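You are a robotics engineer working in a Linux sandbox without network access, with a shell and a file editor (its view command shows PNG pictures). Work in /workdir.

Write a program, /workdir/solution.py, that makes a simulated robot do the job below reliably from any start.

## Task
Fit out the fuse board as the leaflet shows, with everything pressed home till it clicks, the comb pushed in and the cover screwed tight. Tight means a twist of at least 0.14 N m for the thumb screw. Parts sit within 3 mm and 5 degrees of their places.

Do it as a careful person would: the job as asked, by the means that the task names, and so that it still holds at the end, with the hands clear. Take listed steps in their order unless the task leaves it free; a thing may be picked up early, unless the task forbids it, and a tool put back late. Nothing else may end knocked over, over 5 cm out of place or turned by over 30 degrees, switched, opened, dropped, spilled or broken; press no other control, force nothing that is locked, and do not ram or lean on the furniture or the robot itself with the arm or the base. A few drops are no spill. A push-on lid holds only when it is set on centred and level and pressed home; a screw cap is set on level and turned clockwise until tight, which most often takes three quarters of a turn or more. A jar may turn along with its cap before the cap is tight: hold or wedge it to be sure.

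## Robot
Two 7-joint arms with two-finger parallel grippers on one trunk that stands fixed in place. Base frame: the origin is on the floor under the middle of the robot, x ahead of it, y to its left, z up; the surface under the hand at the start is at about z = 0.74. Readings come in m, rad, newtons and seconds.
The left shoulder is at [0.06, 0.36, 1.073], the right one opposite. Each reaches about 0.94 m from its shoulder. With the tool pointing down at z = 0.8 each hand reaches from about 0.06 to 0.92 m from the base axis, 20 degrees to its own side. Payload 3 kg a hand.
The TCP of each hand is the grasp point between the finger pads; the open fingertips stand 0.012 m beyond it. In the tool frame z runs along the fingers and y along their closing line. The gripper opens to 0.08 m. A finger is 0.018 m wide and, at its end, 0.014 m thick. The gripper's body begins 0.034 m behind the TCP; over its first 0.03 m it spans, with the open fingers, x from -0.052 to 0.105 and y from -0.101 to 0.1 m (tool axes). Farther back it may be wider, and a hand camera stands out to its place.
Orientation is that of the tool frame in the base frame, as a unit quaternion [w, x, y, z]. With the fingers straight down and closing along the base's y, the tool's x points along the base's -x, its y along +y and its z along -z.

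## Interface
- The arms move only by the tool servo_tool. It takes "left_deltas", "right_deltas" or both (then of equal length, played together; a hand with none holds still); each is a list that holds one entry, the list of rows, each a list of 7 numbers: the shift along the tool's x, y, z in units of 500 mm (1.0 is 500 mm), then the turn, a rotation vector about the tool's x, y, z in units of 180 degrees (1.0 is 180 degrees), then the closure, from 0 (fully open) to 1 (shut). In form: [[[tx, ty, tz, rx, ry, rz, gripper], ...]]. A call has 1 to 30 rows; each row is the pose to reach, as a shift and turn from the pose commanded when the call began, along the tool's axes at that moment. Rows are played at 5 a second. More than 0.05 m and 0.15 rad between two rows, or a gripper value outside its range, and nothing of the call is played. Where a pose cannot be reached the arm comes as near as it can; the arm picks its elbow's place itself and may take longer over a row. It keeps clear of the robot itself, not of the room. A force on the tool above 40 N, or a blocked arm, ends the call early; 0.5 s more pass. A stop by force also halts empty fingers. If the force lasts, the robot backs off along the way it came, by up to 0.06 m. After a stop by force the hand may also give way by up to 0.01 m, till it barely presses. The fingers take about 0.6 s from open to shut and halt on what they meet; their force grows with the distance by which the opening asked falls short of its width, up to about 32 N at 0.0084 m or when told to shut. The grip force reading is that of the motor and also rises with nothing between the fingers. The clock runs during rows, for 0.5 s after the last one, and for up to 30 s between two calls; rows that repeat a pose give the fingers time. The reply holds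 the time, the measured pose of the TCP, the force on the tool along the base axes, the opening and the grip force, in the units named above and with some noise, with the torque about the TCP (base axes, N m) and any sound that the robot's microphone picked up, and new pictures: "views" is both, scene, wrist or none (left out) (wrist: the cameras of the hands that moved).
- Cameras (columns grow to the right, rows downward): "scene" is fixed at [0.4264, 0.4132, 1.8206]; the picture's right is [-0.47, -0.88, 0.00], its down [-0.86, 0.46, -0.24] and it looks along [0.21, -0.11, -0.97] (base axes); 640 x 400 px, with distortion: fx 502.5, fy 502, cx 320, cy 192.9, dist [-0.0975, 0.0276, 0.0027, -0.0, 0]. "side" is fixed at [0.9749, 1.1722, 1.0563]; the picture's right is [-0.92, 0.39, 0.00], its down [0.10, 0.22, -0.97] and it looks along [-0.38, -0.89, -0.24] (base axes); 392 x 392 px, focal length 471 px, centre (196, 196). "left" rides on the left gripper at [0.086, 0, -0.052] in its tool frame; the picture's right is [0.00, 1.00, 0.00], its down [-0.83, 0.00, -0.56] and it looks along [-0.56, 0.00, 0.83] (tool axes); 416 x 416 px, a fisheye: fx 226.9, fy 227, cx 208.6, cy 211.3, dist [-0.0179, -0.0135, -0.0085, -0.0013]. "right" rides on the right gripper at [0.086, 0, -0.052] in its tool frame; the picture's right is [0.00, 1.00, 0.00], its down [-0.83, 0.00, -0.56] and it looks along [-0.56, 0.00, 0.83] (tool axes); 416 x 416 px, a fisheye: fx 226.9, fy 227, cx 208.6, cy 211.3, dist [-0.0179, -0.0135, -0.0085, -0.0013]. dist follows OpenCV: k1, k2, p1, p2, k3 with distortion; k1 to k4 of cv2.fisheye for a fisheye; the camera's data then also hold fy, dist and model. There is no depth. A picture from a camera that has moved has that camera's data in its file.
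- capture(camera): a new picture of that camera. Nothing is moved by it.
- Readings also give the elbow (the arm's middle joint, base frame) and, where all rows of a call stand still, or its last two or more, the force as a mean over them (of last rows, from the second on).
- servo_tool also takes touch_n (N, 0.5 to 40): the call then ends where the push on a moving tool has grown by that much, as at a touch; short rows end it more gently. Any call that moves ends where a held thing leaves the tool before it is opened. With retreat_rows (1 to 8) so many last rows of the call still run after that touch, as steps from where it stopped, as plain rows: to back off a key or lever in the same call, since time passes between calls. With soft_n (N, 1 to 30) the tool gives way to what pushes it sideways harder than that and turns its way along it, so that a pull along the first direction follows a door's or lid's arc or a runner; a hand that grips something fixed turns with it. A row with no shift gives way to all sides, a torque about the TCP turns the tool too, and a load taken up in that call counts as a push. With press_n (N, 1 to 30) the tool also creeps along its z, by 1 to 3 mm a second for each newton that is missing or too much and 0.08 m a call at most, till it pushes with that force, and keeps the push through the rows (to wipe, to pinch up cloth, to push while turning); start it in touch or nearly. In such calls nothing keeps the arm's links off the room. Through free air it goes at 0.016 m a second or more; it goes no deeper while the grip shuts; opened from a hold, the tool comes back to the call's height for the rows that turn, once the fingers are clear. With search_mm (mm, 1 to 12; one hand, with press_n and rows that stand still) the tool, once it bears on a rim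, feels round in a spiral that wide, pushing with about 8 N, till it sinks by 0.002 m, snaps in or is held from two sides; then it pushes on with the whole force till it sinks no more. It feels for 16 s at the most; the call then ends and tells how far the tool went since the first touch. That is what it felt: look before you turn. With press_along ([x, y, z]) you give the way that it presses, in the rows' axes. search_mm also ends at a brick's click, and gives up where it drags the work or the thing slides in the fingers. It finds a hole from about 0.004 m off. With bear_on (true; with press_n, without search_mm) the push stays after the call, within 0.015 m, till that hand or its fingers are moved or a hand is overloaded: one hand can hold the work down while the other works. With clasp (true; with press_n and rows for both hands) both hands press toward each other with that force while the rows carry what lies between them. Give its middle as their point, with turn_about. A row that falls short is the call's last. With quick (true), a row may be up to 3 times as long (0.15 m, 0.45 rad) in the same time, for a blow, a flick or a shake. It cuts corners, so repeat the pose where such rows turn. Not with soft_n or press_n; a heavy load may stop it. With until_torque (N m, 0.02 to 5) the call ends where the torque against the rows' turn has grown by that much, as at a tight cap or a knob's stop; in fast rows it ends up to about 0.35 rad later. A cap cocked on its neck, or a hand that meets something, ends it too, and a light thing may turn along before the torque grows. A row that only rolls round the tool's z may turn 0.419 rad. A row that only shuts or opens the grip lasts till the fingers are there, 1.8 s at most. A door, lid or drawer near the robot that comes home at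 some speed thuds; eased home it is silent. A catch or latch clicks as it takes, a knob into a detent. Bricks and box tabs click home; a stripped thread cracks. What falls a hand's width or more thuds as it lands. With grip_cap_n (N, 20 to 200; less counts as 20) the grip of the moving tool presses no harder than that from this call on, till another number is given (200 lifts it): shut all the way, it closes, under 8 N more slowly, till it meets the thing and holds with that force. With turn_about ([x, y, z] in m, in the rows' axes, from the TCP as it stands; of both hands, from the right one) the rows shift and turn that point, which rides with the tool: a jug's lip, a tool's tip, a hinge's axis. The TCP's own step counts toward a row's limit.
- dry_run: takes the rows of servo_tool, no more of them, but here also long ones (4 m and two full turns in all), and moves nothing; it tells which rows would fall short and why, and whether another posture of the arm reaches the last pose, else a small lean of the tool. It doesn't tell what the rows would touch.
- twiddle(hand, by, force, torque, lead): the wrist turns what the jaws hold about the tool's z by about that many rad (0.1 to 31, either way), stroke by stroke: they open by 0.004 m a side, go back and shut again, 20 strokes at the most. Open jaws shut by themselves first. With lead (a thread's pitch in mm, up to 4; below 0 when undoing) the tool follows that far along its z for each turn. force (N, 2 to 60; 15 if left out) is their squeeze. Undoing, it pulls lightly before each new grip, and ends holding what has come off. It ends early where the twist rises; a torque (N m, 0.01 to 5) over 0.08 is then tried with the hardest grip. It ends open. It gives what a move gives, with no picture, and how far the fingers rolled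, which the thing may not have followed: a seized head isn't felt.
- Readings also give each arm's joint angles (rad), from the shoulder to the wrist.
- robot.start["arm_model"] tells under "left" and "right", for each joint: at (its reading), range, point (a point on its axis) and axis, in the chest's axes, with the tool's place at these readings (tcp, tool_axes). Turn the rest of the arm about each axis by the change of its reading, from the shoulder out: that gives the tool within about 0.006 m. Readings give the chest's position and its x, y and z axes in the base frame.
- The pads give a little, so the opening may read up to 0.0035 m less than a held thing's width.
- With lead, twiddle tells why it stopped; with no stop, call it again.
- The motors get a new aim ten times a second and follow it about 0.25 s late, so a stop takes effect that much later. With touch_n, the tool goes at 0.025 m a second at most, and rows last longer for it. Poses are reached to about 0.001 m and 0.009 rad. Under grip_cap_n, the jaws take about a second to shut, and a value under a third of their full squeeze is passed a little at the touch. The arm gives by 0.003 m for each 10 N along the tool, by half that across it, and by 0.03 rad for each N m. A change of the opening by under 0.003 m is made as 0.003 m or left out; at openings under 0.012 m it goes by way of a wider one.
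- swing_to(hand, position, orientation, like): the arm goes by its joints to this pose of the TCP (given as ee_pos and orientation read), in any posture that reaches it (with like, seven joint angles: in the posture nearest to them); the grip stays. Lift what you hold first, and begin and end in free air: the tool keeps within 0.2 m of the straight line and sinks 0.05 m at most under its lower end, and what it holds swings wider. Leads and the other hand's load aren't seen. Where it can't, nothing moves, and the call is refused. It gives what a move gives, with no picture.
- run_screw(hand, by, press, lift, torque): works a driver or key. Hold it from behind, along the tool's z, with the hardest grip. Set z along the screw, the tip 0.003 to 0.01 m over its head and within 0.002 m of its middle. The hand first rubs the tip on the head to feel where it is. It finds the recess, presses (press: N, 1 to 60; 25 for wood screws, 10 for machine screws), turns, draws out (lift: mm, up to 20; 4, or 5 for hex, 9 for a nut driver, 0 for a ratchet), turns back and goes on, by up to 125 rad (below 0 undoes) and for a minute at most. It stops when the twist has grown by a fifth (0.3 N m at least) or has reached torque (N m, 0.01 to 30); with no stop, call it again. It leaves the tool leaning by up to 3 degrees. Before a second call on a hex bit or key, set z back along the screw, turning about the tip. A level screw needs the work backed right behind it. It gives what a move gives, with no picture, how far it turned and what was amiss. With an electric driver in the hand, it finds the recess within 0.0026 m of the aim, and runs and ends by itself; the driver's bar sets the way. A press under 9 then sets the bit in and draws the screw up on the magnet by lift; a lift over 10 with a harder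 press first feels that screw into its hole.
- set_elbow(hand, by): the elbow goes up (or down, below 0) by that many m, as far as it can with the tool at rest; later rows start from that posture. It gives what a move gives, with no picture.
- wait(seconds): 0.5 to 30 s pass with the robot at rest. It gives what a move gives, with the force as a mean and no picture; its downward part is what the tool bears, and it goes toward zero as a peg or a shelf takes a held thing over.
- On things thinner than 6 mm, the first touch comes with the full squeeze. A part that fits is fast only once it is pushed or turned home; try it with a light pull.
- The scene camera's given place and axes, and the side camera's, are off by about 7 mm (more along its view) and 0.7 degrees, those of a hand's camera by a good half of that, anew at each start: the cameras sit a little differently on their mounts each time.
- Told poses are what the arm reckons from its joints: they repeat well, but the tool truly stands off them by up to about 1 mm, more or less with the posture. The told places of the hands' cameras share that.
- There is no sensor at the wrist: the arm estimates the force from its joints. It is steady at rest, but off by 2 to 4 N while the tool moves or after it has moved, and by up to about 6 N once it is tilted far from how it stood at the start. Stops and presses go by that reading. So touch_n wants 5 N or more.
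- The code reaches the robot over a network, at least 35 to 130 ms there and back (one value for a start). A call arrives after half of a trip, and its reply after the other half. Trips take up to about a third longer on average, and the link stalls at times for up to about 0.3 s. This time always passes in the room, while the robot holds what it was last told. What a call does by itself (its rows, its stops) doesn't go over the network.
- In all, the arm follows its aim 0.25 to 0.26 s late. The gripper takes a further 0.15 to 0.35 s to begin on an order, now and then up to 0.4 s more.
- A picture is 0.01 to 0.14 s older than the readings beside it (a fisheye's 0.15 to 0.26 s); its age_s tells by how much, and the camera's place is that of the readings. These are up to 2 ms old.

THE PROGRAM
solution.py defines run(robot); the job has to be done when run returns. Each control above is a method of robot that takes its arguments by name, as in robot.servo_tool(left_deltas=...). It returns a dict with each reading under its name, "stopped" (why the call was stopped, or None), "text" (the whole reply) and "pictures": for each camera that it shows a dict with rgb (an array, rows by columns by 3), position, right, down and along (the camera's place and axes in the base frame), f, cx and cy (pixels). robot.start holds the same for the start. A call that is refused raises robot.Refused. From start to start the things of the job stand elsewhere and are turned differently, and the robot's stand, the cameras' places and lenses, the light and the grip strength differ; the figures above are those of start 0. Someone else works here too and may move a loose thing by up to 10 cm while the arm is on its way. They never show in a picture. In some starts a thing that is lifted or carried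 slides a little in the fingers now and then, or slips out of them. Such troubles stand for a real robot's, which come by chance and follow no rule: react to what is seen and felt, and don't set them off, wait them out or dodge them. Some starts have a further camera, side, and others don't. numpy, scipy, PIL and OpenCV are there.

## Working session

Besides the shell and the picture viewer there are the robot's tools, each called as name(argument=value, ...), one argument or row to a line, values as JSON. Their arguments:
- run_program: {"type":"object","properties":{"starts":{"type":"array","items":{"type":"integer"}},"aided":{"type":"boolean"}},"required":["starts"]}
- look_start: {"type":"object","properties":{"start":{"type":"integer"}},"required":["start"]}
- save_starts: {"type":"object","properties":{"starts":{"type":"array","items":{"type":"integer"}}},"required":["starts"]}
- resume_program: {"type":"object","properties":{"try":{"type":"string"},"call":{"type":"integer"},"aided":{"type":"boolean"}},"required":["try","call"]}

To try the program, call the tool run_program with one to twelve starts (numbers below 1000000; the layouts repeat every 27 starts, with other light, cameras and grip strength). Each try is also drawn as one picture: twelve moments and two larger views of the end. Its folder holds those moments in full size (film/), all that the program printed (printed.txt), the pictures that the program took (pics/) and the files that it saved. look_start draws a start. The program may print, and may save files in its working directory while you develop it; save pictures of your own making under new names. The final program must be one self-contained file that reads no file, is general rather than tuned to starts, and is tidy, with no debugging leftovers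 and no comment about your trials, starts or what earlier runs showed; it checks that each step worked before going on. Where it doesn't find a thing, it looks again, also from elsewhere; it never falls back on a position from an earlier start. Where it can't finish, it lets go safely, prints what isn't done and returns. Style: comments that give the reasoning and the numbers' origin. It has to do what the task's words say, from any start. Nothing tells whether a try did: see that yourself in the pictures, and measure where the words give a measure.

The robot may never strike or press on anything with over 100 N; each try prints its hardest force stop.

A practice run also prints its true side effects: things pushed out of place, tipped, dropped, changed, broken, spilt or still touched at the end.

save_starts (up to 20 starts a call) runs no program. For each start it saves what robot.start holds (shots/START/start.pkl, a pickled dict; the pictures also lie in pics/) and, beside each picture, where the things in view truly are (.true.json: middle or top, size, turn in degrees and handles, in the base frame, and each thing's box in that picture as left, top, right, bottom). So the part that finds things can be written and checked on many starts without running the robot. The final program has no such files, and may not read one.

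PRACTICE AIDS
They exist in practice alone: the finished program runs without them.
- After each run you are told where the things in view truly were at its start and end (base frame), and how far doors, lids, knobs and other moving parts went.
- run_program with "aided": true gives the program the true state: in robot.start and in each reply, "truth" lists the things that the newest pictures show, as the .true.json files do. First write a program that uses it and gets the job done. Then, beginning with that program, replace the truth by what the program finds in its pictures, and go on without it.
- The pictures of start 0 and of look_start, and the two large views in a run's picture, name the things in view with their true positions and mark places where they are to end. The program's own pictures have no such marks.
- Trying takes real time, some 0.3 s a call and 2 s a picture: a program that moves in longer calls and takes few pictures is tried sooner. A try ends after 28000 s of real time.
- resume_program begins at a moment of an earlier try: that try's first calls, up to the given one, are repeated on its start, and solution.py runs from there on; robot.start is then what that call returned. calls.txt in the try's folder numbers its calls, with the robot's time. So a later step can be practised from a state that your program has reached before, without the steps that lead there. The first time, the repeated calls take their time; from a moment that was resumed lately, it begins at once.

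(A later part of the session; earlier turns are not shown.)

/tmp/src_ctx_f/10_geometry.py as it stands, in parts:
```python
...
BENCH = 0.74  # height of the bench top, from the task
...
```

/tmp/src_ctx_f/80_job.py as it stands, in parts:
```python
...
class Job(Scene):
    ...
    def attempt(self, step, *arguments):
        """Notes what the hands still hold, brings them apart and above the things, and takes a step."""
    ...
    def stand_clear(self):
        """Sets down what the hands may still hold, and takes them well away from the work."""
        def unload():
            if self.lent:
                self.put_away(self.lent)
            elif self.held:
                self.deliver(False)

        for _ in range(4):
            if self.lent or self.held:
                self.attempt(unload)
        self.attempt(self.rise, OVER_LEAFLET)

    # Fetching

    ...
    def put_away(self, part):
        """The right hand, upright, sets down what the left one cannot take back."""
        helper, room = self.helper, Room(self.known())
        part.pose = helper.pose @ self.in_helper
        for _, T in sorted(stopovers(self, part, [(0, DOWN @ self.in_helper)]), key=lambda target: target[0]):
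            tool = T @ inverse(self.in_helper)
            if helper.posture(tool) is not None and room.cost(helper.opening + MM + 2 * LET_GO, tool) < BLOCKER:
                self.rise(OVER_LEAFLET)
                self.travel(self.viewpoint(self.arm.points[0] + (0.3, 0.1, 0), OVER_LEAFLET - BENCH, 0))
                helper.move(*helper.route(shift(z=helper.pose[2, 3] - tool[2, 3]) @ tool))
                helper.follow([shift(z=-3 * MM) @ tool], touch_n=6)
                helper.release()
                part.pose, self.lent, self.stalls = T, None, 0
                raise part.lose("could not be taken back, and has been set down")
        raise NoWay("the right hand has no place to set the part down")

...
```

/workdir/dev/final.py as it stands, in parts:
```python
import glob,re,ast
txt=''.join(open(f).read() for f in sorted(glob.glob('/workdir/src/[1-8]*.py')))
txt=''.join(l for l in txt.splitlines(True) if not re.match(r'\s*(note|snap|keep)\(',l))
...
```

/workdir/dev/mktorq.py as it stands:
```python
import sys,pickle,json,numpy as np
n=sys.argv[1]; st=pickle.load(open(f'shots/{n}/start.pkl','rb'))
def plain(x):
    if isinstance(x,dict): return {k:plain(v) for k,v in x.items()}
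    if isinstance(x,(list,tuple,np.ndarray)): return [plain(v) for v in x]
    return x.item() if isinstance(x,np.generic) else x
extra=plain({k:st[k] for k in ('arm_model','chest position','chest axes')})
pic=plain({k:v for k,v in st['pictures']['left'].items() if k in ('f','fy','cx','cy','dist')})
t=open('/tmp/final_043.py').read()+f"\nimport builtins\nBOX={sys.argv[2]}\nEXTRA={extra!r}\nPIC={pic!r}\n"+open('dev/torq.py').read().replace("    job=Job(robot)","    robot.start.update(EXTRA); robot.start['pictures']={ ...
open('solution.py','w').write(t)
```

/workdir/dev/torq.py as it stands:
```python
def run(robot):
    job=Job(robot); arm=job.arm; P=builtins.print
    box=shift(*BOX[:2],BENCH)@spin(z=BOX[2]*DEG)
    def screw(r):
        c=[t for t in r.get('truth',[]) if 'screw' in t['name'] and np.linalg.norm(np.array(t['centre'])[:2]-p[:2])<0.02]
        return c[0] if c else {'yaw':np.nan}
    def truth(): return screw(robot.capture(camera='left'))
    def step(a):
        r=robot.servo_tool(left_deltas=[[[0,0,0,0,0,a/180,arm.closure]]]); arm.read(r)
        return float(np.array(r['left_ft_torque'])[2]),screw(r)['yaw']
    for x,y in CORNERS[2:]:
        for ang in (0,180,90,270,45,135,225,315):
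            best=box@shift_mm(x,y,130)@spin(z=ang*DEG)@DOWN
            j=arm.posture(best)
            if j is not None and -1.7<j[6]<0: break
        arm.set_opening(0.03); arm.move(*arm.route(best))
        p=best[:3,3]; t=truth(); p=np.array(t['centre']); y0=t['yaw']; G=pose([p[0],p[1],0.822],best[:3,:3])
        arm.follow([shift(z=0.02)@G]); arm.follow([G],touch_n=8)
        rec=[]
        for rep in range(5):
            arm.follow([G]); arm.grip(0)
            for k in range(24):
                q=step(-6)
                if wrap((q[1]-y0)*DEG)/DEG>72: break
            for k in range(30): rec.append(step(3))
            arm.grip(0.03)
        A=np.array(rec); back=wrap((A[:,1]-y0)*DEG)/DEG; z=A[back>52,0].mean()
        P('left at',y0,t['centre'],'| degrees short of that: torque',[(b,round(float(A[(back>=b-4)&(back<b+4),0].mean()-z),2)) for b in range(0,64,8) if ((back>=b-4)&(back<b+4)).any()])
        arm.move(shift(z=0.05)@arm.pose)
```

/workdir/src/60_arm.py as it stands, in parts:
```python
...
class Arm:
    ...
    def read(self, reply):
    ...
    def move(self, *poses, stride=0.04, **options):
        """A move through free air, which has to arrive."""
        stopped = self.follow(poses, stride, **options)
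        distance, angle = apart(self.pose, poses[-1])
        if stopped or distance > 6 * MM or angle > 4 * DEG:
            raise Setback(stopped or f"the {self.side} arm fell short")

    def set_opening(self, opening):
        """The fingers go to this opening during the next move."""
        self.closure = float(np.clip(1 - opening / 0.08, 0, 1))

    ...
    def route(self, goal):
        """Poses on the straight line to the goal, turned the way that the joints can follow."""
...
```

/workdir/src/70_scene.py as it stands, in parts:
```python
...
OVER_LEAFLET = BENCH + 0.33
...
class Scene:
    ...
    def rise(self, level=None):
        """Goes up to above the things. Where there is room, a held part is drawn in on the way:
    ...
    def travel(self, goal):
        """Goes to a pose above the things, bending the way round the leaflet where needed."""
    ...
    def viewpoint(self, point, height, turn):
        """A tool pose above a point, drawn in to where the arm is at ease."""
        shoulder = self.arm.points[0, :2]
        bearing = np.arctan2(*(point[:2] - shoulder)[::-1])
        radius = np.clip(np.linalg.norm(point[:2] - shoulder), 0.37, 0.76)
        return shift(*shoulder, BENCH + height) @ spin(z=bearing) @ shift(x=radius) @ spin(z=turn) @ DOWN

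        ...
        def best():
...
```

resume_program(
  try="043_start58",
  call=552,
  aided=true,
)

```text
start 58: the program crashed; ended at 1662 s after 2 calls; force stops 0; side effects: none; picture: runs/052_start58/film.png
truly, at the start (base frame, m): fuse board box middle [0.707, 0.226, 0.771], turned -137.0 degrees; comb busbar middle [0.532, 0.334, 0.748], turned -140.0 degrees; cable entry plate middle [0.588, 0.318, 0.753], turned -114.0 degrees; cable entry plate middle [0.667, 0.383, 0.753], turned -104.0 degrees; fuse board cover middle [0.949, 0.456, 0.763], turned -134.0 degrees; red main switch middle [0.568, -0.023, 0.778], turned -170.0 degrees; blue residual current switch middle [0.614, 0.048, 0.778], turned -135.0 degrees; yellow twenty-five amp breaker middle [0.398, 0.079, 0.778], turned -142.0 degrees; blue twenty amp breaker middle [0.525, 0.16, 0.778], turned -135.0 degrees; grey sixteen amp breaker middle [0.431, -0.052, 0.778], turned -153.0 degrees; grey sixteen amp breaker middle [0.51, 0.121, 0.778], turned -136.0 degrees; red ten amp breaker middle [0.457, 0.098, 0.778], turned -114.0 degrees; green six amp breaker middle [0.477, -0.025, 0.778], turned -135.0 degrees; blue neutral bar middle [0.453, 0.337, 0.752], turned -134.0 degrees; green earth bar middle [0.366, 0.235, 0.752], turned -128.0 degrees; blanking plug middle [0.794, 0.5, 0.748], turned -136.0 degrees
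truly, at the end (base frame, m): fuse board box middle [0.686, 0.241, 0.771], turned -137.0 degrees; comb busbar middle [0.654, 0.265, 0.774], turned -138.0 degrees; cable entry plate middle [0.712, 0.138, 0.761], turned -137.0 degrees; cable entry plate middle [0.787, 0.206, 0.761], turned -137.0 degrees; fuse board cover middle [0.686, 0.24, 0.797], turned -137.0 degrees; red main switch middle [0.752, 0.301, 0.785], turned -137.0 degrees; blue residual current switch middle [0.726, 0.277, 0.785], turned -137.0 degrees; yellow twenty-five amp breaker middle [0.706, 0.259, 0.785], turned -137.0 degrees; blue twenty amp breaker middle [0.693, 0.247, 0.785], turned -137.0 degrees; grey sixteen amp breaker middle [0.667, 0.223, 0.785], turned -137.0 degrees; grey sixteen amp breaker middle [0.68, 0.235, 0.785], turned -137.0 degrees; red ten amp breaker middle [0.653, 0.211, 0.785], turned -137.0 degrees; green six amp breaker middle [0.64, 0.199, 0.785], turned -137.0 degrees; blue neutral bar middle [0.769, 0.227, 0.756], turned 43.0 degrees; green earth bar middle [0.693, 0.157, 0.756], turned 42.0 degrees; blanking plug middle [0.614, 0.174, 0.808], turned 43.0 degrees
Traceback (most recent call last):
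  File "solution.py", line 2714, in run
    p=best[:3,3]; t=truth(); p=np.array(t['centre']); y0=t['yaw']; G=pose([p[0],p[1],0.822],best[:3,:3])
                                        ~^^^^^^^^^^
KeyError: 'centre'
```

```bash
cd /workdir; python - <<'E'
t=open('dev/torq.py').read()
t=t.replace("""            if j is not None and -1.7<j[6]<0: break
        arm.set_opening(0.03); arm.move(*arm.route(best))
        p=best[:3,3]; t=truth(); p=""","""            if j is None or not -1.9<j[6]<0.4: continue
            arm.set_opening(0.03); arm.move(*arm.route(best))
            p=best[:3,3]; t=truth()
            if 'centre' in t: break
        if 'centre' not in t: P('not listed'); continue
        p=""")
open('dev/torq.py','w').write(t)
E
python dev/mktorq.py 58 "(0.686,0.241,-137)"
```

```text
(no output)
```

resume_program(
  try="043_start58",
  call=552,
  aided=true,
)

```text
start 58: the program ran to its end; ended at 1855 s after 241 calls; force stops 0; side effects: none; picture: runs/053_start58/film.png
truly, at the start (base frame, m): fuse board box middle [0.707, 0.226, 0.771], turned -137.0 degrees; comb busbar middle [0.532, 0.334, 0.748], turned -140.0 degrees; cable entry plate middle [0.588, 0.318, 0.753], turned -114.0 degrees; cable entry plate middle [0.667, 0.383, 0.753], turned -104.0 degrees; fuse board cover middle [0.949, 0.456, 0.763], turned -134.0 degrees; red main switch middle [0.568, -0.023, 0.778], turned -170.0 degrees; blue residual current switch middle [0.614, 0.048, 0.778], turned -135.0 degrees; yellow twenty-five amp breaker middle [0.398, 0.079, 0.778], turned -142.0 degrees; blue twenty amp breaker middle [0.525, 0.16, 0.778], turned -135.0 degrees; grey sixteen amp breaker middle [0.431, -0.052, 0.778], turned -153.0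 degrees; grey sixteen amp breaker middle [0.51, 0.121, 0.778], turned -136.0 degrees; red ten amp breaker middle [0.457, 0.098, 0.778], turned -114.0 degrees; green six amp breaker middle [0.477, -0.025, 0.778], turned -135.0 degrees; blue neutral bar middle [0.453, 0.337, 0.752], turned -134.0 degrees; green earth bar middle [0.366, 0.235, 0.752], turned -128.0 degrees; blanking plug middle [0.794, 0.5, 0.748], turned -136.0 degrees
truly, at the end (base frame, m): fuse board box middle [0.686, 0.241, 0.771], turned -138.0 degrees; cable entry plate middle [0.712, 0.139, 0.761], turned -138.0 degrees; cable entry plate middle [0.786, 0.206, 0.761], turned -138.0 degrees; fuse board cover middle [0.686, 0.24, 0.797], turned -138.0 degrees; red main switch middle [0.752, 0.301, 0.785], turned -137.0 degrees; blue residual current switch middle [0.726, 0.277, 0.785], turned -138.0 degrees; yellow twenty-five amp breaker middle [0.706, 0.259, 0.785], turned -138.0 degrees; blue twenty amp breaker middle [0.693, 0.247, 0.785], turned -138.0 degrees; grey sixteen amp breaker middle [0.666, 0.223, 0.785], turned -138.0 degrees; grey sixteen amp breaker middle [0.68, 0.235, 0.785], turned -138.0 degrees; red ten amp breaker middle [0.653, 0.211, 0.785], turned -138.0 degrees; green six amp breaker middle [0.64, 0.199, 0.785], turned -138.0 degrees; blanking plug middle [0.614, 0.174, 0.808], turned 43.0 degrees; blanking plug middle [0.627, 0.186, 0.808], turned 43.0 degrees; thumb screw middle [0.717, 0.382, 0.805], turned 9.0 degrees; thumb screw middle [0.829, 0.259, 0.805], turned 2.0 degrees
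not listed
left at 5.0 [0.717, 0.382, 0.805] | degrees short of that: torque [(8, 0.18), (16, 0.17), (24, 0.12), (32, 0.1), (40, -0.0), (48, -0.0), (56, 0.02)]
```

```bash
cd /workdir; cat > /tmp/t6.py <<'E'
def S(f,a,b):
    p='/workdir/src/'+f; t=open(p).read(); assert t.count(a)==1,(f,a[:50],t.count(a)); open(p,'w').write(t.replace(a,b))
S('80_job.py','''        self.attempt(self.rise, OVER_LEAFLET)

''','''        self.attempt(self.withdraw)

    def withdraw(self):
        """Takes the left hand up, and back to its own side."""
        self.rise(OVER_LEAFLET)
        self.travel(self.viewpoint(self.arm.points[0] + (0.3, 0.1, 0), OVER_LEAFLET - BENCH, 0))

''')
S('80_job.py','''                self.rise(OVER_LEAFLET)
                self.travel(self.viewpoint(self.arm.points[0] + (0.3, 0.1, 0), OVER_LEAFLET - BENCH, 0))
                helper.move(''','''                self.withdraw()
                helper.move(''')
E
python /tmp/t6.py; cat > dev/m7.py <<'E'
def setup(job): pass
def snap(*a,**k): pass
E
python dev/mk.py dev/m7.py
```

```text
(no output)
```

run_program(
  starts=[67,68,69,70,71,72,73,74,75,76,77,78],
)

```text
start 67: the program ran to its end; ended at 1575 s after 505 calls; force stops 0; side effects: none; picture: runs/054_start67/film.png
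truly, at the start (base frame, m): fuse board box middle [0.674, 0.249, 0.771], turned -133.0 degrees; comb busbar middle [0.509, 0.298, 0.748], turned -143.0 degrees; cable entry plate middle [0.617, 0.485, 0.753], turned -143.0 degrees; cable entry plate middle [0.574, 0.414, 0.753], turned -122.0 degrees; fuse board cover middle [0.894, 0.445, 0.763], turned -132.0 degrees; red main switch middle [0.516, 0.032, 0.778], turned -145.0 degrees; blue residual current switch middle [0.592, 0.086, 0.778], turned -145.0 degrees; yellow twenty-five amp breaker middle [0.403, 0.097, 0.778], turned -136.0 degrees; blue twenty amp breaker middle [0.529, 0.164, 0.778], turned -130.0 degrees; grey sixteen amp breaker middle [0.426, -0.054, 0.778], turned -139.0 degrees; grey sixteen amp breaker middle [0.487, 0.152, 0.778], turned -133.0 degrees; red ten amp breaker middle [0.441, 0.13, 0.778], turned -146.0 degrees; green six amp breaker middle [0.471, -0.039, 0.778], turned -138.0 degrees; blue neutral bar middle [0.426, 0.284, 0.752], turned -126.0 degrees; green earth bar middle [0.362, 0.195, 0.752], turned -127.0 degrees; blanking plug middle [0.696, 0.477, 0.748], turned -115.0 degrees
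truly, at the end (base frame, m): fuse board box middle [0.673, 0.246, 0.771], turned -133.0 degrees; comb busbar middle [0.638, 0.267, 0.774], turned -133.0 degrees; cable entry plate middle [0.776, 0.219, 0.761], turned -133.0 degrees; cable entry plate middle [0.708, 0.145, 0.761], turned -133.0 degrees; fuse board cover middle [0.673, 0.246, 0.797], turned -133.0 degrees; red main switch middle [0.734, 0.311, 0.785], turned -133.0 degrees; blue residual current switch middle [0.71, 0.285, 0.785], turned -133.0 degrees; yellow twenty-five amp breaker middle [0.691, 0.265, 0.785], turned -133.0 degrees; blue twenty amp breaker middle [0.679, 0.252, 0.785], turned -133.0 degrees; grey sixteen amp breaker middle [0.667, 0.239, 0.785], turned -133.0 degrees; grey sixteen amp breaker middle [0.655, 0.226, 0.785], turned -133.0 degrees; red ten amp breaker middle [0.643, 0.213, 0.785], turned -133.0 degrees; green six amp breaker middle [0.63, 0.2, 0.785], turned -133.0 degrees; blue neutral bar middle [0.757, 0.239, 0.756], turned 47.0 degrees; green earth bar middle [0.686, 0.163, 0.756], turned 47.0 degrees; blanking plug middle [0.618, 0.187, 0.808], turned 47.0 degrees
#505 !! END [] real 1867 setbacks 0

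start 68: the program ran to its end; ended at 1861 s after 624 calls; force stops 0; side effects: none; picture: runs/054_start68/film.png
truly, at the start (base frame, m): fuse board box middle [0.698, 0.252, 0.771], turned -137.0 degrees; comb busbar middle [0.532, 0.328, 0.748], turned -130.0 degrees; cable entry plate middle [0.605, 0.415, 0.753], turned -112.0 degrees; cable entry plate middle [0.609, 0.348, 0.753], turned -141.0 degrees; fuse board cover middle [0.916, 0.482, 0.763], turned -127.0 degrees; red main switch middle [0.514, 0.012, 0.778], turned -122.0 degrees; blue residual current switch middle [0.579, 0.085, 0.778], turned -133.0 degrees; yellow twenty-five amp breaker middle [0.401, 0.071, 0.778], turned -131.0 degrees; blue twenty amp breaker middle [0.499, 0.196, 0.778], turned -114.0 degrees; grey sixteen amp breaker middle [0.438, -0.045, 0.778], turned -140.0 degrees; grey sixteen amp breaker middle [0.473, 0.146, 0.778], turned -125.0 degrees; red ten amp breaker middle [0.433, 0.108, 0.778], turned -126.0 degrees; green six amp breaker middle [0.508, -0.056, 0.778], turned -136.0 degrees; blue neutral bar middle [0.432, 0.239, 0.752], turned -125.0 degrees; green earth bar middle [0.317, 0.09, 0.752], turned -140.0 degrees; blanking plug middle [0.678, 0.442, 0.748], turned -168.0 degrees
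truly, at the end (base frame, m): fuse board box middle [0.685, 0.262, 0.771], turned -139.0 degrees; comb busbar middle [0.653, 0.287, 0.774], turned -139.0 degrees; cable entry plate middle [0.785, 0.224, 0.761], turned -139.0 degrees; cable entry plate middle [0.709, 0.159, 0.761], turned -139.0 degrees; fuse board cover middle [0.685, 0.262, 0.797], turned -140.0 degrees; red main switch middle [0.753, 0.321, 0.785], turned -139.0 degrees; blue residual current switch middle [0.726, 0.297, 0.785], turned -139.0 degrees; yellow twenty-five amp breaker middle [0.706, 0.28, 0.785], turned -139.0 degrees; blue twenty amp breaker middle [0.692, 0.268, 0.785], turned -139.0 degrees; grey sixteen amp breaker middle [0.679, 0.257, 0.785], turned -139.0 degrees; grey sixteen amp breaker middle [0.665, 0.245, 0.785], turned -139.0 degrees; red ten amp breaker middle [0.652, 0.233, 0.785], turned -139.0 degrees; green six amp breaker middle [0.638, 0.222, 0.785], turned -139.0 degrees; blue neutral bar middle [0.768, 0.246, 0.756], turned -139.0 degrees; green earth bar middle [0.689, 0.178, 0.756], turned 41.0 degrees; blanking plug middle [0.611, 0.199, 0.808], turned 41.0 degrees
#624 !! END [] real 2163 setbacks 4

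start 69: the program ran to its end; ended at 1654 s after 533 calls; force stops 2, the hardest at 40 N; side effects: none; picture: runs/054_start69/film.png
truly, at the start (base frame, m): fuse board box middle [0.714, 0.24, 0.771], turned -135.0 degrees; comb busbar middle [0.565, 0.292, 0.748], turned -149.0 degrees; cable entry plate middle [0.571, 0.445, 0.753], turned -136.0 degrees; cable entry plate middle [0.569, 0.382, 0.753], turned -145.0 degrees; fuse board cover middle [0.907, 0.459, 0.763], turned -142.0 degrees; red main switch middle [0.567, -0.012, 0.778], turned -131.0 degrees; blue residual current switch middle [0.578, 0.073, 0.778], turned -125.0 degrees; yellow twenty-five amp breaker middle [0.405, 0.086, 0.778], turned -118.0 degrees; blue twenty amp breaker middle [0.51, 0.195, 0.778], turned -148.0 degrees; grey sixteen amp breaker middle [0.351, 0.049, 0.778], turned -156.0 degrees; grey sixteen amp breaker middle [0.473, 0.155, 0.778], turned -143.0 degrees; red ten amp breaker middle [0.444, 0.125, 0.778], turned -135.0 degrees; green six amp breaker middle [0.558, -0.094, 0.778], turned -149.0 degrees; blue neutral bar middle [0.465, 0.297, 0.752], turned -123.0 degrees; green earth bar middle [0.351, 0.192, 0.752], turned -127.0 degrees; blanking plug middle [0.661, 0.451, 0.748], turned -129.0 degrees
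truly, at the end (base frame, m): fuse board box middle [0.693, 0.256, 0.771], turned -135.0 degrees; comb busbar middle [0.658, 0.278, 0.774], turned -135.0 degrees; cable entry plate middle [0.794, 0.225, 0.761], turned -135.0 degrees; cable entry plate middle [0.723, 0.154, 0.761], turned -135.0 degrees; fuse board cover middle [0.693, 0.256, 0.797], turned -135.0 degrees; red main switch middle [0.756, 0.318, 0.785], turned -135.0 degrees; blue residual current switch middle [0.73, 0.293, 0.785], turned -135.0 degrees; yellow twenty-five amp breaker middle [0.712, 0.274, 0.785], turned -135.0 degrees; blue twenty amp breaker middle [0.699, 0.262, 0.785], turned -135.0 degrees; grey sixteen amp breaker middle [0.674, 0.237, 0.785], turned -135.0 degrees; grey sixteen amp breaker middle [0.686, 0.249, 0.785], turned -135.0 degrees; red ten amp breaker middle [0.661, 0.224, 0.785], turned -135.0 degrees; green six amp breaker middle [0.648, 0.212, 0.785], turned -135.0 degrees; blue neutral bar middle [0.776, 0.245, 0.756], turned -135.0 degrees; green earth bar middle [0.702, 0.172, 0.756], turned 45.0 degrees; blanking plug middle [0.623, 0.187, 0.808], turned -135.0 degrees
#533 !! END [] real 1987 setbacks 1

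start 70: the program ran to its end; ended at 1682 s after 540 calls; force stops 0; side effects: none; picture: runs/054_start70/film.png
truly, at the start (base frame, m): fuse board box middle [0.69, 0.265, 0.771], turned -135.0 degrees; comb busbar middle [0.515, 0.335, 0.748], turned -143.0 degrees; cable entry plate middle [0.613, 0.467, 0.753], turned -143.0 degrees; cable entry plate middle [0.645, 0.401, 0.753], turned -120.0 degrees; fuse board cover middle [0.931, 0.484, 0.763], turned -131.0 degrees; red main switch middle [0.552, -0.007, 0.778], turned -144.0 degrees; blue residual current switch middle [0.585, 0.102, 0.778], turned -137.0 degrees; yellow twenty-five amp breaker middle [0.429, 0.066, 0.778], turned -142.0 degrees; blue twenty amp breaker middle [0.503, 0.209, 0.778], turned -145.0 degrees; grey sixteen amp breaker middle [0.368, -0.016, 0.778], turned -121.0 degrees; grey sixteen amp breaker middle [0.476, 0.167, 0.778], turned -137.0 degrees; red ten amp breaker middle [0.489, 0.074, 0.778], turned -131.0 degrees; green six amp breaker middle [0.474, -0.083, 0.778], turned -129.0 degrees; blue neutral bar middle [0.379, 0.24, 0.752], turned -141.0 degrees; green earth bar middle [0.298, 0.176, 0.752], turned -145.0 degrees; blanking plug middle [0.694, 0.475, 0.748], turned -145.0 degrees
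truly, at the end (base frame, m): fuse board box middle [0.684, 0.265, 0.771], turned -136.0 degrees; comb busbar middle [0.65, 0.289, 0.774], turned -136.0 degrees; cable entry plate middle [0.784, 0.232, 0.761], turned -136.0 degrees; cable entry plate middle [0.712, 0.163, 0.761], turned -136.0 degrees; fuse board cover middle [0.684, 0.266, 0.797], turned -136.0 degrees; red main switch middle [0.748, 0.327, 0.785], turned -137.0 degrees; blue residual current switch middle [0.722, 0.302, 0.785], turned -136.0 degrees; yellow twenty-five amp breaker middle [0.703, 0.284, 0.785], turned -136.0 degrees; blue twenty amp breaker middle [0.69, 0.271, 0.785], turned -136.0 degrees; grey sixteen amp breaker middle [0.664, 0.247, 0.785], turned -136.0 degrees; grey sixteen amp breaker middle [0.677, 0.259, 0.785], turned -136.0 degrees; red ten amp breaker middle [0.651, 0.234, 0.785], turned -136.0 degrees; green six amp breaker middle [0.639, 0.222, 0.784], turned -136.0 degrees; blue neutral bar middle [0.767, 0.253, 0.756], turned -136.0 degrees; green earth bar middle [0.692, 0.181, 0.756], turned -136.0 degrees; blanking plug middle [0.613, 0.198, 0.808], turned -136.0 degrees
#540 !! END [] real 2023 setbacks 4

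start 71: the program ran to its end; ended at 1707 s after 551 calls; force stops 0; side effects: none; picture: runs/054_start71/film.png
truly, at the start (base frame, m): fuse board box middle [0.707, 0.241, 0.771], turned -124.0 degrees; comb busbar middle [0.534, 0.318, 0.748], turned -139.0 degrees; cable entry plate middle [0.537, 0.393, 0.753], turned -109.0 degrees; cable entry plate middle [0.631, 0.402, 0.753], turned -117.0 degrees; fuse board cover middle [0.95, 0.46, 0.763], turned -137.0 degrees; red main switch middle [0.592, -0.037, 0.778], turned -151.0 degrees; blue residual current switch middle [0.587, 0.075, 0.778], turned -144.0 degrees; yellow twenty-five amp breaker middle [0.41, 0.079, 0.778], turned -153.0 degrees; blue twenty amp breaker middle [0.508, 0.182, 0.778], turned -136.0 degrees; grey sixteen amp breaker middle [0.379, 0.018, 0.778], turned -160.0 degrees; grey sixteen amp breaker middle [0.486, 0.137, 0.778], turned -141.0 degrees; red ten amp breaker middle [0.466, 0.1, 0.778], turned -131.0 degrees; green six amp breaker middle [0.506, -0.061, 0.778], turned -154.0 degrees; blue neutral bar middle [0.469, 0.334, 0.752], turned -143.0 degrees; green earth bar middle [0.292, 0.12, 0.752], turned -103.0 degrees; blanking plug middle [0.691, 0.479, 0.748], turned -124.0 degrees
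truly, at the end (base frame, m): fuse board box middle [0.68, 0.263, 0.771], turned -124.0 degrees; comb busbar middle [0.641, 0.278, 0.774], turned -124.0 degrees; cable entry plate middle [0.785, 0.252, 0.761], turned -124.0 degrees; cable entry plate middle [0.73, 0.169, 0.761], turned -124.0 degrees; fuse board cover middle [0.68, 0.263, 0.797], turned -124.0 degrees; red main switch middle [0.729, 0.337, 0.785], turned -124.0 degrees; blue residual current switch middle [0.709, 0.307, 0.785], turned -124.0 degrees; yellow twenty-five amp breaker middle [0.694, 0.285, 0.785], turned -124.0 degrees; blue twenty amp breaker middle [0.685, 0.27, 0.785], turned -123.0 degrees; grey sixteen amp breaker middle [0.665, 0.241, 0.785], turned -123.0 degrees; grey sixteen amp breaker middle [0.675, 0.255, 0.785], turned -123.0 degrees; red ten amp breaker middle [0.655, 0.226, 0.785], turned -123.0 degrees; green six amp breaker middle [0.645, 0.211, 0.785], turned -123.0 degrees; blue neutral bar middle [0.763, 0.27, 0.756], turned 56.0 degrees; green earth bar middle [0.706, 0.183, 0.756], turned 56.0 degrees; blanking plug middle [0.635, 0.197, 0.808], turned 56.0 degrees
#551 !! END [] real 1984 setbacks 7

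start 72: the program ran to its end; ended at 1644 s after 531 calls; force stops 0; side effects: none; picture: runs/054_start72/film.png
truly, at the start (base frame, m): fuse board box middle [0.699, 0.242, 0.771], turned -130.0 degrees; comb busbar middle [0.539, 0.284, 0.748], turned -145.0 degrees; cable entry plate middle [0.563, 0.392, 0.753], turned -129.0 degrees; cable entry plate middle [0.634, 0.44, 0.753], turned -132.0 degrees; fuse board cover middle [0.902, 0.466, 0.763], turned -134.0 degrees; red main switch middle [0.622, -0.062, 0.778], turned -138.0 degrees; blue residual current switch middle [0.617, 0.058, 0.778], turned -133.0 degrees; yellow twenty-five amp breaker middle [0.526, 0.046, 0.778], turned -134.0 degrees; blue twenty amp breaker middle [0.547, 0.15, 0.778], turned -127.0 degrees; grey sixteen amp breaker middle [0.411, 0.067, 0.778], turned -131.0 degrees; grey sixteen amp breaker middle [0.464, 0.144, 0.778], turned -136.0 degrees; red ten amp breaker middle [0.443, 0.104, 0.778], turned -134.0 degrees; green six amp breaker middle [0.552, -0.089, 0.778], turned -140.0 degrees; blue neutral bar middle [0.41, 0.248, 0.752], turned -113.0 degrees; green earth bar middle [0.324, 0.131, 0.752], turned -136.0 degrees; blanking plug middle [0.697, 0.484, 0.748], turned -139.0 degrees
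truly, at the end (base frame, m): fuse board box middle [0.686, 0.251, 0.771], turned -129.0 degrees; comb busbar middle [0.65, 0.27, 0.774], turned -129.0 degrees; cable entry plate middle [0.79, 0.23, 0.761], turned -129.0 degrees; cable entry plate middle [0.726, 0.153, 0.761], turned -129.0 degrees; fuse board cover middle [0.686, 0.251, 0.797], turned -129.0 degrees; red main switch middle [0.743, 0.319, 0.785], turned -129.0 degrees; blue residual current switch middle [0.72, 0.292, 0.785], turned -129.0 degrees; yellow twenty-five amp breaker middle [0.703, 0.271, 0.785], turned -129.0 degrees; blue twenty amp breaker middle [0.692, 0.258, 0.785], turned -129.0 degrees; grey sixteen amp breaker middle [0.68, 0.244, 0.785], turned -129.0 degrees; grey sixteen amp breaker middle [0.669, 0.23, 0.785], turned -129.0 degrees; red ten amp breaker middle [0.658, 0.216, 0.785], turned -129.0 degrees; green six amp breaker middle [0.646, 0.203, 0.785], turned -129.0 degrees; blue neutral bar middle [0.77, 0.249, 0.756], turned -129.0 degrees; green earth bar middle [0.704, 0.169, 0.756], turned 51.0 degrees; blanking plug middle [0.623, 0.176, 0.808], turned 50.0 degrees
#531 !! END [] real 1990 setbacks 1

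start 73: the program ran to its end; ended at 1785 s after 566 calls; force stops 1, the hardest at 43 N; side effects: none; picture: runs/054_start73/film.png
truly, at the start (base frame, m): fuse board box middle [0.692, 0.251, 0.771], turned -139.0 degrees; comb busbar middle [0.507, 0.322, 0.748], turned -134.0 degrees; cable entry plate middle [0.63, 0.446, 0.753], turned -117.0 degrees; cable entry plate middle [0.635, 0.379, 0.753], turned -130.0 degrees; fuse board cover middle [0.935, 0.485, 0.763], turned -129.0 degrees; red main switch middle [0.512, 0.021, 0.778], turned -123.0 degrees; blue residual current switch middle [0.586, 0.077, 0.778], turned -127.0 degrees; yellow twenty-five amp breaker middle [0.419, 0.071, 0.778], turned -121.0 degrees; blue twenty amp breaker middle [0.504, 0.186, 0.778], turned -117.0 degrees; grey sixteen amp breaker middle [0.357, 0.041, 0.778], turned -165.0 degrees; grey sixteen amp breaker middle [0.461, 0.148, 0.778], turned -140.0 degrees; red ten amp breaker middle [0.448, 0.109, 0.778], turned -135.0 degrees; green six amp breaker middle [0.504, -0.098, 0.778], turned -162.0 degrees; blue neutral bar middle [0.421, 0.218, 0.752], turned -133.0 degrees; green earth bar middle [0.332, 0.14, 0.752], turned -175.0 degrees; blanking plug middle [0.695, 0.479, 0.748], turned -125.0 degrees
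truly, at the end (base frame, m): fuse board box middle [0.682, 0.254, 0.771], turned -139.0 degrees; comb busbar middle [0.649, 0.279, 0.774], turned -140.0 degrees; cable entry plate middle [0.705, 0.15, 0.761], turned -139.0 degrees; cable entry plate middle [0.781, 0.215, 0.761], turned -139.0 degrees; fuse board cover middle [0.681, 0.254, 0.797], turned -139.0 degrees; red main switch middle [0.749, 0.312, 0.785], turned -139.0 degrees; blue residual current switch middle [0.722, 0.289, 0.785], turned -139.0 degrees; yellow twenty-five amp breaker middle [0.702, 0.271, 0.785], turned -139.0 degrees; blue twenty amp breaker middle [0.688, 0.26, 0.785], turned -139.0 degrees; grey sixteen amp breaker middle [0.675, 0.248, 0.785], turned -139.0 degrees; grey sixteen amp breaker middle [0.661, 0.237, 0.785], turned -139.0 degrees; red ten amp breaker middle [0.648, 0.225, 0.785], turned -139.0 degrees; green six amp breaker middle [0.634, 0.213, 0.785], turned -139.0 degrees; blue neutral bar middle [0.764, 0.238, 0.756], turned -139.0 degrees; green earth bar middle [0.685, 0.17, 0.756], turned 41.0 degrees; blanking plug middle [0.62, 0.202, 0.808], turned 41.0 degrees
#566 !! END [] real 2096 setbacks 3

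start 74: the program ran to its end; ended at 1664 s after 538 calls; force stops 0; side effects: none; picture: runs/054_start74/film.png
truly, at the start (base frame, m): fuse board box middle [0.693, 0.227, 0.771], turned -139.0 degrees; comb busbar middle [0.546, 0.277, 0.748], turned -135.0 degrees; cable entry plate middle [0.577, 0.461, 0.753], turned -143.0 degrees; cable entry plate middle [0.57, 0.392, 0.753], turned -154.0 degrees; fuse board cover middle [0.924, 0.454, 0.763], turned -138.0 degrees; red main switch middle [0.581, -0.031, 0.778], turned -147.0 degrees; blue residual current switch middle [0.603, 0.064, 0.778], turned -125.0 degrees; yellow twenty-five amp breaker middle [0.397, 0.086, 0.778], turned -139.0 degrees; blue twenty amp breaker middle [0.52, 0.167, 0.778], turned -138.0 degrees; grey sixteen amp breaker middle [0.419, -0.05, 0.778], turned -98.0 degrees; grey sixteen amp breaker middle [0.469, 0.148, 0.778], turned -139.0 degrees; red ten amp breaker middle [0.465, 0.075, 0.778], turned -136.0 degrees; green six amp breaker middle [0.515, -0.056, 0.778], turned -138.0 degrees; blue neutral bar middle [0.433, 0.266, 0.752], turned -113.0 degrees; green earth bar middle [0.353, 0.159, 0.752], turned -140.0 degrees; blanking plug middle [0.664, 0.419, 0.748], turned -162.0 degrees
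truly, at the end (base frame, m): fuse board box middle [0.675, 0.239, 0.771], turned -140.0 degrees; comb busbar middle [0.643, 0.264, 0.774], turned -140.0 degrees; cable entry plate middle [0.773, 0.199, 0.761], turned -140.0 degrees; cable entry plate middle [0.698, 0.135, 0.761], turned -140.0 degrees; fuse board cover middle [0.674, 0.239, 0.797], turned -140.0 degrees; red main switch middle [0.743, 0.296, 0.785], turned -140.0 degrees; blue residual current switch middle [0.716, 0.273, 0.785], turned -140.0 degrees; yellow twenty-five amp breaker middle [0.696, 0.256, 0.785], turned -140.0 degrees; blue twenty amp breaker middle [0.682, 0.245, 0.785], turned -140.0 degrees; grey sixteen amp breaker middle [0.655, 0.222, 0.785], turned -140.0 degrees; grey sixteen amp breaker middle [0.668, 0.233, 0.785], turned -140.0 degrees; red ten amp breaker middle [0.641, 0.21, 0.785], turned -140.0 degrees; green six amp breaker middle [0.628, 0.199, 0.785], turned -140.0 degrees; blue neutral bar middle [0.757, 0.222, 0.756], turned 40.0 degrees; green earth bar middle [0.678, 0.155, 0.756], turned -140.0 degrees; blanking plug middle [0.6, 0.176, 0.808], turned -140.0 degrees
#538 !! END [] real 1971 setbacks 0

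start 75: the program ran to its end; ended at 1747 s after 592 calls; force stops 0; side effects: none; picture: runs/054_start75/film.png
truly, at the start (base frame, m): fuse board box middle [0.715, 0.217, 0.771], turned -137.0 degrees; comb busbar middle [0.556, 0.296, 0.748], turned -143.0 degrees; cable entry plate middle [0.572, 0.386, 0.753], turned -124.0 degrees; cable entry plate middle [0.693, 0.387, 0.753], turned -138.0 degrees; fuse board cover middle [0.923, 0.454, 0.763], turned -140.0 degrees; red main switch middle [0.512, 0.023, 0.778], turned -148.0 degrees; blue residual current switch middle [0.581, 0.072, 0.778], turned -143.0 degrees; yellow twenty-five amp breaker middle [0.415, 0.077, 0.778], turned -141.0 degrees; blue twenty amp breaker middle [0.492, 0.184, 0.778], turned -134.0 degrees; grey sixteen amp breaker middle [0.362, 0.063, 0.778], turned -134.0 degrees; grey sixteen amp breaker middle [0.489, 0.125, 0.778], turned -132.0 degrees; red ten amp breaker middle [0.427, 0.128, 0.778], turned -136.0 degrees; green six amp breaker middle [0.584, -0.094, 0.778], turned -139.0 degrees; blue neutral bar middle [0.496, 0.323, 0.752], turned -112.0 degrees; green earth bar middle [0.348, 0.194, 0.752], turned -153.0 degrees; blanking plug middle [0.642, 0.439, 0.748], turned -161.0 degrees
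truly, at the end (base frame, m): fuse board box middle [0.688, 0.242, 0.771], turned -139.0 degrees; comb busbar middle [0.654, 0.266, 0.774], turned -138.0 degrees; cable entry plate middle [0.787, 0.204, 0.761], turned -139.0 degrees; cable entry plate middle [0.712, 0.138, 0.761], turned -139.0 degrees; fuse board cover middle [0.688, 0.242, 0.797], turned -139.0 degrees; red main switch middle [0.754, 0.3, 0.785], turned -139.0 degrees; blue residual current switch middle [0.728, 0.277, 0.785], turned -139.0 degrees; yellow twenty-five amp breaker middle [0.708, 0.259, 0.785], turned -139.0 degrees; blue twenty amp breaker middle [0.694, 0.247, 0.785], turned -139.0 degrees; grey sixteen amp breaker middle [0.681, 0.236, 0.785], turned -138.0 degrees; grey sixteen amp breaker middle [0.668, 0.224, 0.785], turned -138.0 degrees; red ten amp breaker middle [0.654, 0.212, 0.785], turned -138.0 degrees; green six amp breaker middle [0.641, 0.2, 0.785], turned -139.0 degrees; blue neutral bar middle [0.77, 0.226, 0.756], turned -138.0 degrees; green earth bar middle [0.692, 0.158, 0.756], turned -139.0 degrees; blanking plug middle [0.627, 0.189, 0.808], turned 42.0 degrees
#592 !! END [] real 2075 setbacks 6

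start 76: the program ran to its end; ended at 1632 s after 523 calls; force stops 1, the hardest at 40 N; side effects: none; picture: runs/054_start76/film.png
truly, at the start (base frame, m): fuse board box middle [0.728, 0.236, 0.771], turned -133.0 degrees; comb busbar middle [0.542, 0.268, 0.748], turned -147.0 degrees; cable entry plate middle [0.584, 0.427, 0.753], turned -134.0 degrees; cable entry plate middle [0.622, 0.362, 0.753], turned -168.0 degrees; fuse board cover middle [0.927, 0.491, 0.763], turned -144.0 degrees; red main switch middle [0.537, 0.01, 0.778], turned -136.0 degrees; blue residual current switch middle [0.605, 0.04, 0.778], turned -131.0 degrees; yellow twenty-five amp breaker middle [0.394, 0.088, 0.778], turned -131.0 degrees; blue twenty amp breaker middle [0.498, 0.178, 0.778], turned -133.0 degrees; grey sixteen amp breaker middle [0.358, 0.005, 0.778], turned -134.0 degrees; grey sixteen amp breaker middle [0.485, 0.132, 0.778], turned -131.0 degrees; red ten amp breaker middle [0.471, 0.087, 0.778], turned -140.0 degrees; green six amp breaker middle [0.479, -0.066, 0.778], turned -113.0 degrees; blue neutral bar middle [0.471, 0.3, 0.752], turned -113.0 degrees; green earth bar middle [0.33, 0.166, 0.752], turned -103.0 degrees; blanking plug middle [0.687, 0.42, 0.748], turned -157.0 degrees
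truly, at the end (base frame, m): fuse board box middle [0.691, 0.244, 0.771], turned -134.0 degrees; comb busbar middle [0.656, 0.266, 0.774], turned -134.0 degrees; cable entry plate middle [0.724, 0.143, 0.761], turned -134.0 degrees; cable entry plate middle [0.794, 0.215, 0.761], turned 46.0 degrees; fuse board cover middle [0.691, 0.244, 0.797], turned -134.0 degrees; red main switch middle [0.753, 0.308, 0.785], turned -134.0 degrees; blue residual current switch middle [0.728, 0.282, 0.785], turned -134.0 degrees; yellow twenty-five amp breaker middle [0.71, 0.263, 0.785], turned -134.0 degrees; blue twenty amp breaker middle [0.697, 0.25, 0.785], turned -134.0 degrees; grey sixteen amp breaker middle [0.673, 0.225, 0.785], turned -134.0 degrees; grey sixteen amp breaker middle [0.685, 0.237, 0.785], turned -134.0 degrees; red ten amp breaker middle [0.66, 0.212, 0.785], turned -134.0 degrees; green six amp breaker middle [0.648, 0.199, 0.785], turned -134.0 degrees; blue neutral bar middle [0.775, 0.235, 0.756], turned -134.0 degrees; green earth bar middle [0.703, 0.161, 0.756], turned 46.0 degrees; blanking plug middle [0.623, 0.174, 0.808], turned -134.0 degrees
#523 !! END [] real 1965 setbacks 0

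start 77: the program ran to its end; ended at 1628 s after 517 calls; force stops 0; side effects: none; picture: runs/054_start77/film.png
truly, at the start (base frame, m): fuse board box middle [0.687, 0.263, 0.771], turned -138.0 degrees; comb busbar middle [0.531, 0.32, 0.748], turned -135.0 degrees; cable entry plate middle [0.616, 0.432, 0.753], turned -116.0 degrees; cable entry plate middle [0.625, 0.384, 0.753], turned -142.0 degrees; fuse board cover middle [0.924, 0.476, 0.763], turned -142.0 degrees; red main switch middle [0.576, -0.026, 0.778], turned -118.0 degrees; blue residual current switch middle [0.617, 0.076, 0.778], turned -148.0 degrees; yellow twenty-five amp breaker middle [0.405, 0.084, 0.778], turned -150.0 degrees; blue twenty amp breaker middle [0.509, 0.197, 0.778], turned -142.0 degrees; grey sixteen amp breaker middle [0.374, 0.044, 0.778], turned -135.0 degrees; grey sixteen amp breaker middle [0.484, 0.128, 0.778], turned -132.0 degrees; red ten amp breaker middle [0.448, 0.109, 0.778], turned -135.0 degrees; green six amp breaker middle [0.486, -0.036, 0.778], turned -149.0 degrees; blue neutral bar middle [0.421, 0.284, 0.752], turned -126.0 degrees; green earth bar middle [0.412, 0.205, 0.752], turned -133.0 degrees; blanking plug middle [0.678, 0.494, 0.748], turned -116.0 degrees
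truly, at the end (base frame, m): fuse board box middle [0.688, 0.273, 0.771], turned -140.0 degrees; comb busbar middle [0.656, 0.299, 0.774], turned -140.0 degrees; cable entry plate middle [0.786, 0.234, 0.761], turned -140.0 degrees; cable entry plate middle [0.709, 0.169, 0.761], turned 40.0 degrees; fuse board cover middle [0.688, 0.274, 0.797], turned -140.0 degrees; red main switch middle [0.756, 0.33, 0.785], turned -140.0 degrees; blue residual current switch middle [0.729, 0.308, 0.785], turned -140.0 degrees; yellow twenty-five amp breaker middle [0.708, 0.29, 0.785], turned -140.0 degrees; blue twenty amp breaker middle [0.695, 0.279, 0.785], turned -140.0 degrees; grey sixteen amp breaker middle [0.681, 0.267, 0.785], turned -140.0 degrees; grey sixteen amp breaker middle [0.667, 0.256, 0.785], turned -140.0 degrees; red ten amp breaker middle [0.654, 0.245, 0.785], turned -140.0 degrees; green six amp breaker middle [0.64, 0.233, 0.785], turned -140.0 degrees; blue neutral bar middle [0.77, 0.256, 0.756], turned 40.0 degrees; green earth bar middle [0.69, 0.189, 0.756], turned -140.0 degrees; blanking plug middle [0.626, 0.222, 0.808], turned 40.0 degrees
#517 !! END [] real 2002 setbacks 1

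start 78: the program ran to its end; ended at 1774 s after 575 calls; force stops 0; side effects: none; picture: runs/054_start78/film.png
truly, at the start (base frame, m): fuse board box middle [0.703, 0.225, 0.771], turned -133.0 degrees; comb busbar middle [0.557, 0.275, 0.748], turned -141.0 degrees; cable entry plate middle [0.6, 0.442, 0.753], turned -125.0 degrees; cable entry plate middle [0.645, 0.385, 0.753], turned -146.0 degrees; fuse board cover middle [0.935, 0.492, 0.763], turned -140.0 degrees; red main switch middle [0.509, 0.022, 0.778], turned -112.0 degrees; blue residual current switch middle [0.61, 0.042, 0.778], turned -145.0 degrees; yellow twenty-five amp breaker middle [0.411, 0.069, 0.778], turned -139.0 degrees; blue twenty amp breaker middle [0.504, 0.184, 0.778], turned -130.0 degrees; grey sixteen amp breaker middle [0.428, -0.036, 0.778], turned -144.0 degrees; grey sixteen amp breaker middle [0.473, 0.155, 0.778], turned -132.0 degrees; red ten amp breaker middle [0.452, 0.119, 0.778], turned -128.0 degrees; green six amp breaker middle [0.477, -0.025, 0.778], turned -135.0 degrees; blue neutral bar middle [0.412, 0.232, 0.752], turned -133.0 degrees; green earth bar middle [0.315, 0.077, 0.752], turned -127.0 degrees; blanking plug middle [0.771, 0.419, 0.748], turned -131.0 degrees
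truly, at the end (base frame, m): fuse board box middle [0.689, 0.242, 0.771], turned -136.0 degrees; comb busbar middle [0.655, 0.265, 0.774], turned -136.0 degrees; cable entry plate middle [0.79, 0.209, 0.761], turned -136.0 degrees; cable entry plate middle [0.718, 0.14, 0.761], turned -136.0 degrees; fuse board cover middle [0.689, 0.242, 0.797], turned -136.0 degrees; red main switch middle [0.753, 0.303, 0.785], turned -136.0 degrees; blue residual current switch middle [0.728, 0.279, 0.785], turned -136.0 degrees; yellow twenty-five amp breaker middle [0.708, 0.26, 0.785], turned -136.0 degrees; blue twenty amp breaker middle [0.695, 0.248, 0.785], turned -136.0 degrees; grey sixteen amp breaker middle [0.683, 0.235, 0.785], turned -136.0 degrees; grey sixteen amp breaker middle [0.67, 0.223, 0.785], turned -136.0 degrees; red ten amp breaker middle [0.657, 0.211, 0.785], turned -136.0 degrees; green six amp breaker middle [0.644, 0.198, 0.785], turned -137.0 degrees; blue neutral bar middle [0.772, 0.23, 0.756], turned 44.0 degrees; green earth bar middle [0.697, 0.158, 0.756], turned -136.0 degrees; blanking plug middle [0.619, 0.174, 0.808], turned 44.0 degrees
#575 !! END [] real 2172 setbacks 1
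```

```bash
cd /workdir; for s in $(seq 67 78); do echo "== $s"; grep -E '^#[0-9]+ !!|passed its limit' runs/054_start$s/log.txt | grep -v END | sed -E 's/ p\[.*\] f/ f/; s/\(the readings.*//' | cut -c1-150; done; python - <<'E'
import glob,cv2,numpy as np
ims=[]
for s in range(67,79):
    f=sorted(glob.glob(f'/workdir/runs/054_start{s}/film/*.png'))[-1]
    im=cv2.imread(f); ims.append(im)
cv2.imwrite('/tmp/v.png',np.vstack([np.hstack([cv2.resize(i,None,fx=.75,fy=.75,interpolation=cv2.INTER_AREA) for i in ims[k:k+3]]) for k in (0,3,6,9)]))
E
```

```text
== 67
== 68
#65 !! part has slipped out of the fingers
#198 !! part has slipped out of the fingers
#436 !! part has slipped out of the fingers
#449 !! blanking plug 12 is not where it was
== 69
   57 servo l t113 press_n=30 f[-5.3  2.  16.3] o36.3 j[ 0.2 -0.2 -0.5] ['heard: snap', 'row 5 : the force on the tool passed its limit at 40 N 
   456 servo l t1164  f[1.9 0.  1.6] o18.8 j[ 0.4 -0.4 -2.8] ['row 1 : the force on the tool passed its limit at 40 N 
#503 !! thumb screw 4 has slid in the fingers
== 70
#255 !! red breaker 9 has slid in the fingers
#260 !! red breaker 9 has slid in the fingers
#344 !! blanking plug 11 does not lie in the fingers as it should
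#347 !! blanking plug 11 has slid in the fingers
== 71
#150 !! part has slipped out of the fingers
#239 !! grey breaker 8 has slid in the fingers
#262 !! red breaker 9 has slid in the fingers
#267 !! red breaker 9 has slid in the fingers
#290 !! green breaker 10 has slid in the fingers
#373 !! blanking plug 12 is not where it was
#522 !! thumb screw 4 has slid in the fingers
== 72
#229 !! part has slipped out of the fingers
== 73
#61 !! part has slipped out of the fingers
#128 !! part has slipped out of the fingers
#207 !! residual current switch has slid in the fingers
   386 servo l t731  f[-1.7  0.2  2.1] o48.2 j[-0.4  0.5  0.5] ['row 1 : the force on the tool passed its limit at 43 N 
== 74
== 75
#192 !! part has slipped out of the fingers
#225 !! part has slipped out of the fingers
#339 !! cover has slid in the fingers
#342 !! part has slipped out of the fingers
#361 !! cover has slid in the fingers
#372 !! cover did not go in
== 76
   80 servo l t154 press_n=30 f[-3.4  1.7 15.5] o36.3 j[ 0.2 -0.2 -0.3] ['heard: snap', 'row 4 : the force on the tool passed its limit at 40 N 
== 77
#170 !! residual current switch has slid in the fingers
== 78
#62 !! part has slipped out of the fingers
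```

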